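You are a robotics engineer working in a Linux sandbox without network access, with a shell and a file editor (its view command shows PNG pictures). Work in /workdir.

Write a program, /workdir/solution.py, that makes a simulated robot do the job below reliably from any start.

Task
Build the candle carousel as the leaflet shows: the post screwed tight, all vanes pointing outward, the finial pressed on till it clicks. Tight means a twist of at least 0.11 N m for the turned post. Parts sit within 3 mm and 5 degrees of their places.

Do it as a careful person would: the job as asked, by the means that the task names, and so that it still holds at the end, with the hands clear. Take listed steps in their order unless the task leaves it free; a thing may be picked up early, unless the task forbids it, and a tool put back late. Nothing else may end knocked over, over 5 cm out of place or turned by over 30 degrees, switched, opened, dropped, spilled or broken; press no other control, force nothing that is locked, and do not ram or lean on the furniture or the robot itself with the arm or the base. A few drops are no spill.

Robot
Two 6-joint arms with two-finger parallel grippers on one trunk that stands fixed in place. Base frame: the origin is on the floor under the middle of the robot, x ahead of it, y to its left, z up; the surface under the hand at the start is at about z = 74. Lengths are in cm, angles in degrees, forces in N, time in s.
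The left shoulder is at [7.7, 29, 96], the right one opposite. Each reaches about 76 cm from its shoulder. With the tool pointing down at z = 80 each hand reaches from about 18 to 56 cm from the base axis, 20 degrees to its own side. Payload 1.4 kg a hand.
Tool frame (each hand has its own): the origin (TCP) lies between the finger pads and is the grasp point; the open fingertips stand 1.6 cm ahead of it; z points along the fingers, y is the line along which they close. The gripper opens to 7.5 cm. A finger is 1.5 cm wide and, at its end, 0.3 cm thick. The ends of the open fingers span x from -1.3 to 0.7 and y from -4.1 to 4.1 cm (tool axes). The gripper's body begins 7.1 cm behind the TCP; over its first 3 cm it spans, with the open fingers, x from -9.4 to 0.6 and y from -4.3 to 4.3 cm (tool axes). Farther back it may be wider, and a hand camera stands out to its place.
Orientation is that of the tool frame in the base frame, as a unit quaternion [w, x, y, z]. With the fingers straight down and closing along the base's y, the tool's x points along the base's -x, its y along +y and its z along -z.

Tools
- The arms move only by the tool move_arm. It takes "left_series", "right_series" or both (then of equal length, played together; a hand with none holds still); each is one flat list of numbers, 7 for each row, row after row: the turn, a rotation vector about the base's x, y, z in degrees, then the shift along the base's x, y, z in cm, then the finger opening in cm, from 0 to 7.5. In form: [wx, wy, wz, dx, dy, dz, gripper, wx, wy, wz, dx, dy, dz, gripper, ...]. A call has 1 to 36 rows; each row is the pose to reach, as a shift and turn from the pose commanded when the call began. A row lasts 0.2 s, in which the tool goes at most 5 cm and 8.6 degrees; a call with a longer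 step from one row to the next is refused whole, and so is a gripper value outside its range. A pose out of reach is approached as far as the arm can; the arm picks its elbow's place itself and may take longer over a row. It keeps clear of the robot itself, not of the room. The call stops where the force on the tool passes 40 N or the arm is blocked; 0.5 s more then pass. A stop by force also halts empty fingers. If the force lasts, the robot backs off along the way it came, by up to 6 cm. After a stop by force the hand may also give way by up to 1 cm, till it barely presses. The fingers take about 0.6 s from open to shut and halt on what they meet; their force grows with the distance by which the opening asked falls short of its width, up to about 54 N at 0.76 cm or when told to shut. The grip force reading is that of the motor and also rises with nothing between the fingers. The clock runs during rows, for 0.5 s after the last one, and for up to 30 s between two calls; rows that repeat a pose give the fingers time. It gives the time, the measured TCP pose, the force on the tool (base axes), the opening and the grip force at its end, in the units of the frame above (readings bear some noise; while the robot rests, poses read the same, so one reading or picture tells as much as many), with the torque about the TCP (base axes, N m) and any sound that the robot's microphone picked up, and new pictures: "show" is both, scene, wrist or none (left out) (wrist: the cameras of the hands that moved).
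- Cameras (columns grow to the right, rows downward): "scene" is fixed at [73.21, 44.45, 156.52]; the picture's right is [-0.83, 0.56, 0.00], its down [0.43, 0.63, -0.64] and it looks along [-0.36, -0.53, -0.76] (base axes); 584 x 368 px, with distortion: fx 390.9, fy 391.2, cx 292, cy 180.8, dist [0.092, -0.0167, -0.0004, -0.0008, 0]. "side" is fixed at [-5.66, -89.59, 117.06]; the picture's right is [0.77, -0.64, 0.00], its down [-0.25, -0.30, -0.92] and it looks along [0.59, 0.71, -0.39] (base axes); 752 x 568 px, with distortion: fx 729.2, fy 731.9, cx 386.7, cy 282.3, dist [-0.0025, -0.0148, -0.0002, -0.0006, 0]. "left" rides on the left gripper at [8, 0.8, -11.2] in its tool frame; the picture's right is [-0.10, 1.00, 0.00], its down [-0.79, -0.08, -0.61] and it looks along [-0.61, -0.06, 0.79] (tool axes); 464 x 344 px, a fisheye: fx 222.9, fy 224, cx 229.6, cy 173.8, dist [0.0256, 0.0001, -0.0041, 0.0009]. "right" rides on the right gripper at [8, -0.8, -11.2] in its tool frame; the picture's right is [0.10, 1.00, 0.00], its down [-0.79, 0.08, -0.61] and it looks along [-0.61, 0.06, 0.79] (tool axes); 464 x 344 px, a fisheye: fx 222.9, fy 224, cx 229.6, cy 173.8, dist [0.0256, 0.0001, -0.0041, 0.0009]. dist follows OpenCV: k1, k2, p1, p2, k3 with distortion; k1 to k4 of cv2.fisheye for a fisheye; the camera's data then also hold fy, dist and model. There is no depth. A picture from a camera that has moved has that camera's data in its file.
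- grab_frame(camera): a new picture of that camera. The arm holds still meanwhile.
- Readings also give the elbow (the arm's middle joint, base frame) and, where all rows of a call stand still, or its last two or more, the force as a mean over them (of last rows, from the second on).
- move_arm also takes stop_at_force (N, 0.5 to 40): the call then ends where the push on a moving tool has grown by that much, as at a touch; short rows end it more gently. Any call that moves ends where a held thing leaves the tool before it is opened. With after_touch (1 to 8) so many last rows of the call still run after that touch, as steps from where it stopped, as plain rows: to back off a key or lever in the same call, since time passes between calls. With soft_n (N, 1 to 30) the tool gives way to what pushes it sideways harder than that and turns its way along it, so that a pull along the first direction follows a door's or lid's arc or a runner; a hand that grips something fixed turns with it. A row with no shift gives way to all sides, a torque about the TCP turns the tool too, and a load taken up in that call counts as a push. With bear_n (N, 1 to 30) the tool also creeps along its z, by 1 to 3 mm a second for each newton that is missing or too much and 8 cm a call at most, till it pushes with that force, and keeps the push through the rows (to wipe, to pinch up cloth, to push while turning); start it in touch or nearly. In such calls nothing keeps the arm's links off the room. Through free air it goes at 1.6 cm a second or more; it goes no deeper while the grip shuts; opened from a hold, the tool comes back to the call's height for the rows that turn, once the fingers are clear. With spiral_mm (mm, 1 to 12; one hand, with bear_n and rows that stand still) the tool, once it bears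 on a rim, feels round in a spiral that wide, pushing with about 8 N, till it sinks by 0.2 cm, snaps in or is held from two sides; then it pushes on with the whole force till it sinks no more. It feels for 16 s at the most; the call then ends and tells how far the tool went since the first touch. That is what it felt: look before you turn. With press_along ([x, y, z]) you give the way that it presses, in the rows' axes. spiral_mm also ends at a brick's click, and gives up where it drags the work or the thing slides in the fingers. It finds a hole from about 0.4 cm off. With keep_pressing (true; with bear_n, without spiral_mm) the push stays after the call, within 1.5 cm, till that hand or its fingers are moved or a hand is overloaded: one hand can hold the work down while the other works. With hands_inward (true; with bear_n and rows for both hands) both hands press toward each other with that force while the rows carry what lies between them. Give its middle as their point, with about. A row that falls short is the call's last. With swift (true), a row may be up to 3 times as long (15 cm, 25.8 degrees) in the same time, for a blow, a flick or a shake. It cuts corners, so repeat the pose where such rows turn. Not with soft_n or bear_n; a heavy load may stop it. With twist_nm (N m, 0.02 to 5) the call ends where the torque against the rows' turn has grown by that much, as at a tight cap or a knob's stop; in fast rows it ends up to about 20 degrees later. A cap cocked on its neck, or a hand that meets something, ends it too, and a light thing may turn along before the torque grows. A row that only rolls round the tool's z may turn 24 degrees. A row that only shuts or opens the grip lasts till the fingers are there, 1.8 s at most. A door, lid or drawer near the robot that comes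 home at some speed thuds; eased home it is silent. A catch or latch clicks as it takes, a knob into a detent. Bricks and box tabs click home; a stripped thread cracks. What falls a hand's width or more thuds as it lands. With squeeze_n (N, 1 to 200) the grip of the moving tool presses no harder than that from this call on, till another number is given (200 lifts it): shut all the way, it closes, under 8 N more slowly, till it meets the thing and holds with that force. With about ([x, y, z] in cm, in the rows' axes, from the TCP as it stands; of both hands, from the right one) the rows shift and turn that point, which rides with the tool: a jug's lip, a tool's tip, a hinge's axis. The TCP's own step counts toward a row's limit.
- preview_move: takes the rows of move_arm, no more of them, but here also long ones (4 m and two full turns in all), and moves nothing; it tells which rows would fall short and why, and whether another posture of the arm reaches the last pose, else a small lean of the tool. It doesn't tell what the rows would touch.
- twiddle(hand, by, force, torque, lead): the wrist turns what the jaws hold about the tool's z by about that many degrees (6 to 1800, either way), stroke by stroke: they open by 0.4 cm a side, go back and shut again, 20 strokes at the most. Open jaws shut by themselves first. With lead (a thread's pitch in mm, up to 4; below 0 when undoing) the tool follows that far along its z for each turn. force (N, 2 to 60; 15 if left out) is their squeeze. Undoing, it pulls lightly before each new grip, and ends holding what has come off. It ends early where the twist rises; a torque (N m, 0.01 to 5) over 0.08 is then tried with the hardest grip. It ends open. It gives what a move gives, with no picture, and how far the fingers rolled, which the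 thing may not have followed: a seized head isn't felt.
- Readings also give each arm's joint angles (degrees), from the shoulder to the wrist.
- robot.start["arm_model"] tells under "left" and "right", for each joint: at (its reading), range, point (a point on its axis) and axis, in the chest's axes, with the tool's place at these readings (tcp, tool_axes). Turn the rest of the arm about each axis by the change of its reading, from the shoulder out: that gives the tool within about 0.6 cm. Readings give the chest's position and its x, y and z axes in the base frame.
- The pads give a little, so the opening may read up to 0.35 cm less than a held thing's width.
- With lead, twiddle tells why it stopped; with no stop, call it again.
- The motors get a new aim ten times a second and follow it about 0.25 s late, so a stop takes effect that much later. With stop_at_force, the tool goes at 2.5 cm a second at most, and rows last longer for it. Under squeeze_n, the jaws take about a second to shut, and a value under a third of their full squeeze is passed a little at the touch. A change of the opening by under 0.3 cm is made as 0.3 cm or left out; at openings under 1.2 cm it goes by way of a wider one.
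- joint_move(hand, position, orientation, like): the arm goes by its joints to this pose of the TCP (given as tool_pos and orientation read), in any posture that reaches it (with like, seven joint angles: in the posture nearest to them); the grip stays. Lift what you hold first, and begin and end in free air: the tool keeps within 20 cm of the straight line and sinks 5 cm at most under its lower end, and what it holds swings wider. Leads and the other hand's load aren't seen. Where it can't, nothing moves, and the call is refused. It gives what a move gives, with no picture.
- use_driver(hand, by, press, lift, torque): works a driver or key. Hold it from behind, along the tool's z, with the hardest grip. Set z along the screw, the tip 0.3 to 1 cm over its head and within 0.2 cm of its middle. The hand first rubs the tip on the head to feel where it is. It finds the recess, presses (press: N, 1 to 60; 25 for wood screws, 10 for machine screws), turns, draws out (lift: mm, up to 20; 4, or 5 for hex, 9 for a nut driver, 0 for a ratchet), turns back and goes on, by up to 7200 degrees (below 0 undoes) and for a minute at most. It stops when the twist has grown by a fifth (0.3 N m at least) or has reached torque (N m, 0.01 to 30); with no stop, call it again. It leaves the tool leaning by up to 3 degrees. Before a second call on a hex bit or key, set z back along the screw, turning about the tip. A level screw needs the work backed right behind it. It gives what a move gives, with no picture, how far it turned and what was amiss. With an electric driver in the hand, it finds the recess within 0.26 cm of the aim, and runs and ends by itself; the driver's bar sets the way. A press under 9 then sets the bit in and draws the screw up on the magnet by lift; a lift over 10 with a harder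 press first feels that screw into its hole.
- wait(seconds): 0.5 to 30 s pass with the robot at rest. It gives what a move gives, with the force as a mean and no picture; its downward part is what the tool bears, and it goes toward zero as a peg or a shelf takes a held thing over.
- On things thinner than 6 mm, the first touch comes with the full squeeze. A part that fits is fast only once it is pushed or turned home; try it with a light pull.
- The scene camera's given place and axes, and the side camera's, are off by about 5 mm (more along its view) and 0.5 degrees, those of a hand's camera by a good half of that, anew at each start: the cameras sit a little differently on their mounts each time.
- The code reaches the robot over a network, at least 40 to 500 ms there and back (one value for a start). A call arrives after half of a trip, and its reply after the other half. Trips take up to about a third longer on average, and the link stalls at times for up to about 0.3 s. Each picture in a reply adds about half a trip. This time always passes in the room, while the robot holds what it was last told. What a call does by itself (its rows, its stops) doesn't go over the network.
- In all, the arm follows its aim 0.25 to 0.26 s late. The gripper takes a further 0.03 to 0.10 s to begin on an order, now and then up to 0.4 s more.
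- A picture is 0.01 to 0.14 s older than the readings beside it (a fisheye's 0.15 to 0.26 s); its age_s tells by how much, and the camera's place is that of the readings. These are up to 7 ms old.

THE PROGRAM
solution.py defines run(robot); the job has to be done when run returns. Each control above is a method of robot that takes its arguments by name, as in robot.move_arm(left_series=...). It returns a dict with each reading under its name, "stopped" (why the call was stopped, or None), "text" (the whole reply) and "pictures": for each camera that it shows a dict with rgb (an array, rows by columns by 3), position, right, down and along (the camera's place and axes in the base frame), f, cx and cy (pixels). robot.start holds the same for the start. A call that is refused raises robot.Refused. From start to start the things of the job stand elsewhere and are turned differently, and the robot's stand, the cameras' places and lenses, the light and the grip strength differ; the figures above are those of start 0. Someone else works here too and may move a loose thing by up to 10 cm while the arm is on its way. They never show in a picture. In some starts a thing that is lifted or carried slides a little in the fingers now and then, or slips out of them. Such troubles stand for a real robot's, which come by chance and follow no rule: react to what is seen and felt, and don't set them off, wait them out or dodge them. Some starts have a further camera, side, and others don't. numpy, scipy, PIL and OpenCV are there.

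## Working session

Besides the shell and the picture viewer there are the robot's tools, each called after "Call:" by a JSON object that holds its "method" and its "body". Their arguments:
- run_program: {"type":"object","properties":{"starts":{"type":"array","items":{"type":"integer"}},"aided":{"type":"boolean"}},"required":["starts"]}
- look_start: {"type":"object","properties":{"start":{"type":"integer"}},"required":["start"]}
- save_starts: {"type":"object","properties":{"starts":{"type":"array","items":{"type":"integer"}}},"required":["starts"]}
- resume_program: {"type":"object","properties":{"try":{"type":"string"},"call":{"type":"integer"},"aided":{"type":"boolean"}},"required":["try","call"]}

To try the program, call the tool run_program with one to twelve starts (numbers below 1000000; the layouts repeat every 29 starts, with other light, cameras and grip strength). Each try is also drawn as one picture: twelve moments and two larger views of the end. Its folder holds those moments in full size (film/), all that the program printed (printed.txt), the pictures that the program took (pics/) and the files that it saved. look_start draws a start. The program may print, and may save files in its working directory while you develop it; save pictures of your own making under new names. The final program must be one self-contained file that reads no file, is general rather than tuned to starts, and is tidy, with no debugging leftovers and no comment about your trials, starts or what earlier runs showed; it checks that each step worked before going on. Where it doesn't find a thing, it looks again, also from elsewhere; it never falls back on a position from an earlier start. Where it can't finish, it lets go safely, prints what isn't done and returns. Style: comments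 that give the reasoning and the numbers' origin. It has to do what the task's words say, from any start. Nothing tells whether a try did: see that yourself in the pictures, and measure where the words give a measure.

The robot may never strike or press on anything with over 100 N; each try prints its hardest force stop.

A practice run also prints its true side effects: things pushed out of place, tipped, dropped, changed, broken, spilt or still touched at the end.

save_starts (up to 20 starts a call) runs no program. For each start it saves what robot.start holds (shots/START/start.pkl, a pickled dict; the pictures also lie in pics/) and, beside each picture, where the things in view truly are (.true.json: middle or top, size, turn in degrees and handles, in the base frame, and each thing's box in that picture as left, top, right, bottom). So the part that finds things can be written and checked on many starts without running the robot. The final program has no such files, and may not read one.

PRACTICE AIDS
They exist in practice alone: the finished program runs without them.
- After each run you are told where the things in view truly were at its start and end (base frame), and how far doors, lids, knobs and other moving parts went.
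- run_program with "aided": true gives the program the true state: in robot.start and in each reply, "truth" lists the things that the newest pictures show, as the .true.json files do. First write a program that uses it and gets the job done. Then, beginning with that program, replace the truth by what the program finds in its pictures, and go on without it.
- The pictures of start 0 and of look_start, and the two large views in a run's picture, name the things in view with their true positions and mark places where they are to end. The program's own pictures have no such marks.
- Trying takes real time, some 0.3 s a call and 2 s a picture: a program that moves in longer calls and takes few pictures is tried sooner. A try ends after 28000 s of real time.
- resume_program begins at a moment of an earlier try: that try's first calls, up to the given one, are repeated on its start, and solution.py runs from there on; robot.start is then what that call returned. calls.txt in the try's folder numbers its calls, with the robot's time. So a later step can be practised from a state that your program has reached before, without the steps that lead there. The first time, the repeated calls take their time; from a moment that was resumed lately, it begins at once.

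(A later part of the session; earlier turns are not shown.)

```bash
cd /workdir && cat src/60_cell.py src/87_turn.py
```

```text
# ---------------------------------------------------------------------------------------------
# The work cell: moving the arms among the things, and taking pictures of them.
# ---------------------------------------------------------------------------------------------

SWEEP = np.array([0.75, 0.7, 0.6, 0.42, 0.3, 0.2])  # cm that the hand sweeps for each joint's degree
REST = np.array([-8.0, -5, 95, 72, 90, 0])          # joints with the hand raised, out to its own side
BERTH = 1.3                                         # cm kept from everything on the way


class Cell:
    def __init__(self, robot):
        self.robot = robot
        self.arms = [Arm(name, robot.start) for name in SIDES]
        self.bench, self.parts = None, []
        self.clutter = Solids.around()      # what was seen but is none of the parts
        self.tries = {}                     # for each kind, the failures with the one that was last lost
        self.clicked = False
        self.random = np.random.default_rng(0)
        self.lens = View(robot.start["pictures"]["left"], *self.arms)

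    def other(self, arm):
        return self.arms[arm is self.arms[0]]

    def the(self, kind):
        return next(t for t in self.parts if t.kind == kind)

    def things(self):
        return [self.bench] + self.parts

    def obstacles(self, arm=None, but=()):
        """All that the arm could touch, the other arm included, less the things named."""
        solids = [TRUNK, self.clutter]
        solids += [t.solids() for t in self.parts if t not in but and not (arm and arm.held is t)]
        if self.bench is None:      # till the bench is found, keep high and near
            solids.append(Solids.around(box((15, 100), (-90, 90), (70, 85)), box((56, 100), (-90, 90), (70, 104)),
                                        box((0, 100), (50, 90), (70, 160))))
        else:
            solids += [self.bench.furniture()] + [self.bench.solids()] * (self.bench not in but)
        return Solids.join(solids + ([self.other(arm).solids()] if arm else []))

    @staticmethod
    def load(arm):
        return None if arm.held is None else carried(arm.held.in_hand, arm.held.shape.skin)

    @staticmethod
    def room(arm, joints, scene, gap=None, load=None):
        """How far the arm, at each of these joint angles, stays from the scene, the bench top and itself."""
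        balls = arm.spheres(joints, gap, load)
        F = arm.frames(joints)
        hand = moved(F[-1], np.array([(8, 0, -11.2), (0, 0, 0), (-4.4, 0, -7)]))
        upper, fore = moved(inverse(F[1]), hand), moved(inverse(F[2]), hand)
        to_upper = norm(upper - np.clip(upper, 0, [0, 0, UPPER_ARM])).min(-1) - 10
        to_fore = norm(fore - np.clip(fore, [0, 0, FOREARM[2]], FOREARM)).min(-1) - 7
        return np.min([scene.clearance(balls), (balls[..., 2] - balls[..., 3]).min(-1) - TABLE, to_upper, to_fore], 0)

    # ----- moving -----

    def note(self, reply):
        self.clicked |= any(sound in str(reply.get("heard")) for sound in ("snap", "click"))
        for arm in self.arms:
            arm.take(reply)
            if arm.held is not None:
                arm.held.pose = arm.pose @ arm.held.in_hand
        return reply

    def send(self, arm, aims, **options):
        """Play these aims. A stop sets both arms' aims to where they are; a row that falls short
        leaves this arm's somewhere on the way."""
        aims = arm.rows(aims)
        for at in range(0, len(aims), ROWS):
            reply = self.note(self.robot.move_arm(**arm.series(aims[at:at + ROWS]), **options))
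            arm.aim = aims[at:at + ROWS][-1]
            if reply["stopped"] or "out of reach" in reply["text"]:
                trace("STOP", arm.aim, arm.read, said(reply))
                if reply["stopped"]:
                    self.other(arm).relax()
                self.renew_aim(arm)
                raise Stopped(f"the {arm.name} arm was stopped: {reply['stopped'] or 'out of reach'}")
        return reply

    def renew_aim(self, arm):
        """Rows count from the commanded pose; a joint move to where the arm stands makes that known again.
        It also brings back an elbow that has snapped through its stretched position."""
        arm.relax()
        here = arm.read if arm.read[2] > STRETCHED else joints_for(arm.side, links(arm.side, arm.read)[-1])
        for aim in (here, np.clip(arm.read, *PLAN_RANGE)):
            T = links(arm.side, aim)[-1]
            x, y, z, w = Rotation.from_matrix(T[:3, :3]).as_quat()
            with suppress(self.robot.Refused):
                self.note(self.robot.joint_move(hand=arm.name, position=T[:3, 3].tolist(), orientation=[w, x, y, z],
                                                like=np.insert(aim, 2, 0).tolist()))
                arm.aim, arm.adrift = aim, False
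                trace("renewed", aim, arm.read)
                return
        arm.adrift = True

    def follow(self, arm, path, learn=True, push=0.0, **options):
        """Go through these true joint angles, one for each row, pushing down with so many newtons."""
        if not np.isfinite(path).all():
            raise Failed(f"the {arm.name} arm can't reach that far")
        before = arm.joints
        aims, way, run = arm.aims_for(path)
        strain = arm.strain_for(path, -push * UP)
        ramp = np.minimum(np.arange(1, len(path) + 1) / min(len(path), 5), 1)[:, None]
        aims += ramp * strain + (1 - ramp) * arm.strain
        arm.strain = strain[-1]
        reply = self.send(arm, np.vstack([aims, aims[-1]]), **options)
        # The gears' play is taken up in the way that a joint last truly moved.
        arm.play = np.where(run > 0.8, way, np.clip(arm.play + (arm.joints - before) / 0.12, -1, 1))
        miss = path[-1] - arm.joints
        if learn and not push:      # friction is known only roughly, so the leads are kept up to date
            miss = np.clip(miss, -0.6, 0.6) * (run > 0.8)
            arm.lead += miss * np.where(WAYS == way, 0.25, 0.1)
            arm.lead = WAYS * np.clip(WAYS * arm.lead, 0, 2.2 * FRICTION)
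        self.note(reply)
        return reply

    def glide(self, arm, T, step=0.5, **options):
        """Take the tool straight to the pose T."""
        way = numbers(inverse(arm.pose) @ T)
        path = arm.solve(between(arm.pose, T, max(2, int(np.ceil(max(norm(way[3:]), norm(way[:3]) / 5) / step)))))
        if spare_range(path).min() < -5:
            raise Failed(f"the {arm.name} arm can't reach that far")
        return self.follow(arm, path, **options)

    def trim(self, arm, T, point=np.zeros(3), within=(0.6, 0.6, 1.0, 0.06, 0.06, 0.1), tries=4):
        """Bring a point of the tool to where it is at the tool pose T, within the given turns and
        shifts (base axes). A joint that moves lands about 0.14 degrees off, so each try uses those
        few joints that promise the least error."""
        for attempt in range(tries + 1):
            now = moved(arm.pose, point[None])[0]
            error = np.r_[numbers(T @ inverse(arm.pose))[:3], moved(T, point[None])[0] - now] / within
            if np.abs(error).max() < 1 or attempt == tries:
                return
            points, axes = joint_axes(arm.side, arm.joints)
            J = np.c_[axes, np.radians(np.cross(axes, now - points))].T / np.array(within)[:, None]
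            choices = []
            for used in np.stack(grid(*[(False, True)] * 6), -1)[1:]:
                step = np.zeros(6)
                step[used] = np.linalg.lstsq(J[:, used], error, rcond=None)[0]
                stuck = np.maximum(0.25 - np.abs(step), 0)      # a short step may not break away at all
                scatter = (used * (0.14 ** 2 + stuck ** 2) * (J * J).sum(0)).sum()
                choices.append((norm(error - J @ step) ** 2 + scatter, step))
            step = min(choices, key=lambda choice: choice[0])[1]
            self.follow(arm, arm.joints + np.outer([0.1, 0.55, 1], step), learn=False)

    def route(self, arm, goal, scene, berth):
        """Joint angles, row by row, on a free way to the goal; None if there is none."""
        start, load = arm.joints, self.load(arm)
        ends = np.array([start, goal])
        end_room = self.room(arm, ends, scene, load=load) - 0.1

        def leg(a, b):
            q = a + np.linspace(0, 1, int(np.abs(b - a) @ SWEEP / 1.5) + 2)[:, None] * (b - a)
            room = self.room(arm, q, scene, load=load)
            need = np.minimum((end_room + 0.12 * np.abs(q[:, None] - ends) @ SWEEP).min(1), berth)
            return (q, room) if (room >= need).all() else None

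        def free(q):
            q = np.clip(q[spare_range(q) > -15], *PLAN_RANGE)
            return q[self.room(arm, q, scene, load=load) > berth] if len(q) else q

        def way_out(q):
            """Small steps from a tight place toward more room and height."""
            steps = [q]
            for _ in range(14):
                near = np.clip(self.random.normal(steps[-1], 0.45 / SWEEP, (70, 6)), *PLAN_RANGE)
                room = self.room(arm, near, scene, load=load)
                steps.append(near[np.argmax(room + 0.1 * arm.frames(near)[-1][:, 2, 3])])
                if room.max() > 2.5:
                    break
            return steps[1:]

        T = arm.frames(ends)[-1]
        vias = [arm.solve(shift(z=z) @ T @ shift(z=-back)) for z, back in ((4, 0), (9, 0), (15, 0), (0, 5), (6, 7))]
        vias = np.vstack(vias + [ends - [0, lift, 0, 0, 0, 0] for lift in (10, 22, 35)] + [arm.trail])
        nodes, legs = ends, {}
        for stage in range(4):      # straight, then by the likely places, then by more and more drawn ones
            if stage == 1:
                nodes = np.vstack([nodes, free(np.vstack([vias, REST]))])
            elif stage:
                outs = way_out(start) + way_out(goal)
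                drawn = self.random.choice(np.vstack([vias, ends, ends]), 70 * stage - 80)
                nodes = np.vstack([nodes, outs, free(self.random.normal(drawn, 12 * berth))])
            # A long leg from a tight place is unlikely to be free.
            tight = 1 / (np.maximum(self.room(arm, nodes, scene, load=load), 0) + 0.3)
            apart = cdist(nodes * SWEEP, nodes * SWEEP)
            cost, close = apart * (0.3 + np.maximum.outer(tight, tight)) + 2, np.exp(-(apart / 10) ** 2)
            for _ in range(40):
                # A leg that is blocked also speaks against the legs that run close by it.
                weights = cost.copy()
                for (a, b), found in legs.items():
                    if found is None:
                        weights += 12 * np.outer(close[a], close[b])
                for pair, found in legs.items():
                    weights[pair] = 0 if found is None else cost[pair]
                came_from, chain = dijkstra(weights, indices=0, return_predecessors=True)[1], [1]
                while chain[0] > 0:
                    chain.insert(0, came_from[chain[0]])
                if chain[0] < 0:
                    break
                for pair in zip(chain, chain[1:]):
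                    if pair not in legs:
                        legs[pair] = leg(*nodes[list(pair)])
                    if legs[pair] is None:
                        break
                else:
                    joints, room = zip(*(legs[pair] for pair in zip(chain, chain[1:])))
                    return self.paced(np.concatenate(joints), np.concatenate(room), load)
        return None

    @staticmethod
    def paced(q, room, load):
        """Rows along a way: the lagging joints cut corners, so they are short where room is scarce."""
        gone = np.r_[0, np.cumsum(np.abs(np.diff(q, axis=0)) @ SWEEP + 1e-9)]
        stride = np.minimum(0.8 + 2.0 * np.maximum(ndimage.minimum_filter1d(room, 7), 0), 7 if load is None else 5)
        stride = np.minimum(stride, np.minimum(2 + gone, 0.8 + 0.6 * (gone[-1] - gone)))
        rows = np.r_[0, np.cumsum(np.diff(gone) / stride[1:])]
        at = np.linspace(0, rows[-1], int(rows[-1]) + 2)[1:]
        return np.stack([np.interp(at, rows, angles) for angles in q.T], -1)

    def travel(self, arm, goal, but=()):
        """Go to these joint angles by a free way. Tells whether there was one."""
        scene = self.obstacles(arm, but)
        for berth in (BERTH, BERTH / 3):
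            path = self.route(arm, goal, scene, berth)
            if path is not None:
                break
        else:
            return False
        arm.trail = path[::-2][:8]
        self.follow(arm, path)
        if np.abs(arm.joints - goal) @ SWEEP > 6:
            self.renew_aim(arm)
            raise Failed(f"the {arm.name} arm fell short of its goal")
        return True

    def rest(self, arm):
        def went(one):
            return np.abs(one.joints - REST) @ SWEEP < 5 or self.travel(one, REST)

        if not (went(arm) or went(self.other(arm)) and went(arm)):      # the other arm may lie over it
            raise Failed(f"the {arm.name} arm has no free way back")

    # ----- looking -----

    def snap(self, arm):
        picture = self.robot.grab_frame(camera=arm.name)["pictures"][arm.name]
        return View(picture, arm, self.other(arm))

    def in_sight(self, cameras, points):
        """What each camera pose tells of each point, if that lies where the hand leaves the picture free."""
        P = moved(inverse(cameras), points)
        uv = self.lens.project(P)
        across, down = np.moveaxis((uv - self.lens.centre) / self.lens.focal, -1, 0)
        free = self.lens.framed(P, uv, 30) & ((down < -0.15) | (np.abs(across) > 0.62 + 0.7 * down))
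        return tells_of(points - cameras[:, None, :3, 3]) * free[..., None, None]

    def viewpoint(self, arm, points, known, distance, unhidden=None, shun=()):
        """Move the arm's camera to where it adds most to what is known of the points.

        known holds an information matrix for each point and is brought up to date. With unhidden,
        solids, a point counts only where these leave it in sight; such looks are hard to come by,
        so the picture's sides are tried too, and the best are refined. shun is kept clear of."""
        draw, scene = self.random.uniform, Solids.join([self.obstacles(arm), *shun])
        floor = known + 0.02 * np.eye(3)

        def sees(cameras):
            if unhidden is None:
                return np.ones((len(cameras), len(points)))
            return np.reshape([~unhidden.hide(points, eye) for eye in cameras[:, :3, 3]], (-1, len(points)))

        def drawn(count, across, down):
            eyes = (shift(*points[self.random.integers(len(points), size=700)].T) @ turn(Z, draw(0, 360, 700))
                    @ turn(Y, draw(5, 82, 700)) @ shift(z=draw(*distance, 700)) @ turn(X, 180))
            chance = sees(eyes).mean(1) ** 2 + 1e-9
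            eyes = eyes[self.random.choice(len(eyes), count, p=chance / chance.sum())] @ turn(Z, draw(0, 360, count))
            return arm.solve(eyes @ turn(Y, draw(*across, count)) @ turn(X, draw(*down, count)) @ inverse(arm.camera))

        def ranked(joints, most):
            joints = joints[spare_range(joints) > 0][:most]
            if len(joints):
                joints = joints[self.room(arm, joints, scene, load=self.load(arm)) > 2.2]
            cameras = arm.frames(joints)[-1] @ arm.camera
            tells = self.in_sight(cameras, points) * sees(cameras)[..., None, None]
            gain = (np.linalg.slogdet(floor + tells)[1] - np.linalg.slogdet(floor)[1]).sum(1)
            worth = (gain * (1 - 0.0012 * np.abs(joints - arm.joints) @ SWEEP)
                     * (norm(cameras[:, :3, 3] - points.mean(0)) > distance[0]))
            return [(worth[k], joints[k], tells[k]) for k in np.argsort(-worth)[:8] if worth[k] > 0]

        if unhidden is None:
            best = ranked(drawn(4000, (-22, 22), (-32, -12)), 400)
        else:
            best = []
            for _ in range(3):
                best = best or ranked(drawn(16000, (-56, 56), (-34, 16)), 1500)
            for spread_by in (7, 4) if best else ():
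                near = np.repeat([joints for _, joints, _ in best], 200 // len(best), 0)
                best = sorted(best + ranked(self.random.normal(near, spread_by), 200), key=lambda b: -b[0])[:8]
        for _, joints, tells in best:
            if self.travel(arm, joints):
                known += tells
                return True
        return False

    # ----- turning things about the carousel's axis -----

    def free_holes(self, host):
        """The holes of the base or hub, in its frame, that hold no socket or vane yet."""
        holes = BASE_HOLES if host.kind == "base" else HUB_HOLES
        taken = [t.seat[:2, 3] for t in self.parts if t.host is host and t.kind in ("socket", "vane")]
        return holes[cdist(holes[:, :2, 3], taken + [(0, 0)]).min(1) > 1.5]

    def spin(self, hub, steps):
        """Turn the hub by so many steps of 15 degrees, or as far toward that as one stroke goes."""
        axis, way, scene = frame(hub.pose[:3, 0], UP, hub.pose[:3, 3]), np.sign(steps), self.obstacles()
        cost = np.array([self.rate(arm, axis @ ROUND, PIN_GRASPS, slice(None), scene, 1.0) for arm in self.arms])
        worst, count = cost + PIN_GRASPS.cost, 0
        while count < abs(steps) and np.isfinite(np.maximum(worst, np.roll(cost, -way * (count + 1), 1))).any():
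            count += 1
            worst = np.maximum(worst, np.roll(cost, -way * count, 1))
        if not count:
            raise Failed("no hand can spin the hub")
        a, k, g = np.unravel_index(np.argmin(worst), worst.shape)
        arm, hold = self.arms[a], ROUND[k] @ PIN_GRASPS.poses[g]
        trace("spin", arm.name, steps, count, g)

        def tool(degrees=0.0):
            return frame(axis[:3, 0], UP, hub.pose[:3, 3]) @ turn(Z, degrees) @ hold

        self.reach(arm, tool() @ shift(z=-BACK_OFF), PIN_GRASPS.opening[g])
        self.expect([arm], self.doubts_down(hub))
        if not self.close_on(arm, tool(), PIN_GRASPS.squeeze, PIN_GRASPS.width[g]):
            raise Failed("the fingers missed the hub's pin")
        self.follow(arm, arm.solve(tool(way * np.arange(5, 15 * count + 1, 5.0))), learn=False)
        hub.seat = hub.seat @ turn(Z, 15 * way * count)
        carry_along(self.parts)
        self.let_go(arm, arm.gap + 1.2)
        self.expect([arm], self.doubts_down(hub), (12, 7, 4, 2))

    def spin_for(self, arm, grasp):
        """Spin the hub, if need be, so that this arm can fill a hole in this grasp, and more after it."""
        hub, steps = self.the("hub"), np.arange(-12, 12)
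        for _ in range(3):
            seats = hub.pose @ turn(Z, 15 * steps)[:, None] @ self.free_holes(hub)
            cost = self.rate(arm, seats, GRASPS["vane"], [grasp], self.obstacles(but=self.wheel()), PEG + HOVER)[..., 0]
            if cost[steps == 0].min() <= cost.min() + 0.45:
                return
            good_holes = (cost < cost.min() + 0.4).sum(1)
            self.spin(hub, steps[np.argmin(cost.min(1) + 0.02 * np.abs(steps) - 0.15 * good_holes)])

    def screw(self, post):
        """Screw the post down in strokes, pushing on it so that the base keeps still on the mat.

        The wrist's reading of the twist is its own friction while the thread runs. Once it has risen
        by twice the task's 0.11 N m, the post is tight; soon after that the pads or the base slip,
        which saves the thread."""
        base, hold, yaws = post.host, GRASPS["post"].poses[0], np.arange(360, -361, -6.0)

        def tools(degrees):
            return shift(*post.pose[:3, 3]) @ turn(Z, degrees) @ hold

        strokes = []
        for arm in self.arms:
            joints = arm.solve(tools(yaws))
            free = spare_range(joints) > 0
            free[free] = self.room(arm, joints[free], self.obstacles(but=[post]), 4.6) > 1
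            runs = ndimage.label(free)[0]
            strokes.append(yaws[free & (runs == np.argmax(np.bincount(runs, free)))][:45])
        arm, stroke = max(zip(self.arms, strokes), key=lambda pair: len(pair[1]))
        if len(stroke) < 8:
            raise Failed("no hand can turn the post")
        trace("screw", arm.name, stroke[0], stroke[-1])
        self.reach(arm, tools(stroke[0]) @ shift(z=-1.5), 4.6)
        idle, risen = 0.2, 0
        for _ in range(int(9 * 360 / (stroke[0] - stroke[-1])) + 1):    # the thread takes some 4 turns
            self.expect([arm], {post: np.array([0.5, 0.5, 1e-3, 0.03, 0.03, 0.1]), base: STANDING / 2})
            self.glide(arm, tools(stroke[0]))
            self.trim(arm, tools(stroke[0]), within=(2, 2, 3, 0.15, 0.15, 0.2), tries=1)
            self.shut(arm, 30)
            if abs(arm.gap - GRASPS["post"].width[0]) > 0.4:
                raise Lost(post)
            for part in np.array_split(stroke[1:], (len(stroke) + 6) // 8):
                try:
                    reply = self.follow(arm, arm.solve(tools(part)), learn=False, push=8, twist_nm=0.7)
                    twist = reply[arm.name + "_moment"][2]
                except Stopped as stop:
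                    trace("screw stop", stop)
                    if "twist" not in str(stop) and "torque" not in str(stop):
                        raise
                    twist, risen = 0.7, 3
                idle = min(idle, max(twist, 0.08))
                risen += (twist > idle + 0.13) + 2 * (twist > idle + 0.22)
                trace("  turn", part[-1], twist, round(post.seat[2, 3], 2))
                if risen > 2:
                    self.glide(arm, arm.pose, learn=False)
                    return self.let_go(arm, 4.6)
            self.glide(arm, arm.pose, learn=False)
            self.set_grip(arm, 4.6)
            self.follow(arm, arm.solve(tools(stroke[::-1])))
        raise Failed("the post doesn't get tight")

    def press(self, finial):
        """Press the finial home from above, where the wrist bears no moment. Push fits take up to 25 N."""
        grasps, upright, scene = GRASPS["finial"], np.arange(5), self.obstacles(but=[finial])
        poses = frame(finial.pose[:3, 0], UP, finial.pose[:3, 3]) @ ROUND
        cost = np.array([self.rate(arm, poses, grasps, upright, scene, 1.0) for arm in self.arms])
        cost += 3 * grasps.cost[upright] + self.random.uniform(0, finial.tries, cost.shape)
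        if not np.isfinite(cost.min()):
            raise Failed("no hand can press on the finial")
        a, k, g = np.unravel_index(np.argmin(cost), cost.shape)
        arm, hold = self.arms[a], shift(*-finial.pose[:3, 3]) @ poses[k] @ grasps.poses[g]
        self.reach(arm, shift(*finial.pose[:3, 3]) @ hold @ shift(z=-BACK_OFF), grasps.opening[g])
        self.expect([arm], self.doubts_down(finial))
        if not self.close_on(arm, shift(*finial.pose[:3, 3]) @ hold, grasps.squeeze, grasps.width[g]):
            raise Failed("the fingers missed the finial")
        tool = arm.pose
        for push in (14, 21, 28, 35):
            if not self.clicked and not arm.adrift:
                with suppress(Stopped):
                    self.glide(arm, shift(z=-0.2) @ tool, 0.05, learn=False, push=push)
                    trace("press", push, self.robot.log[-1][3][arm.name + "_ft_force"], numbers(inverse(tool) @ arm.pose), said(self.robot.log[-1][3]))
        self.glide(arm, arm.pose, learn=False)
        self.let_go(arm, grasps.opening[g])
        if not self.clicked:
            raise Failed("the finial did not click")
```

```bash
cd /workdir && python3 clean.py && wc -l solution.py && cp solution.py v/clean049.py && rm -rf v/src049 && cp -r src v/src049 && grep -nE "trace|shot\(|dump|open\(|save_step|truth" solution.py; python3 -c "
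import solution; print('ok')"
```

```text
unused ['_']
undefined []
2854 lines; over 120: 2 over 130: []
2854 solution.py
ok
```

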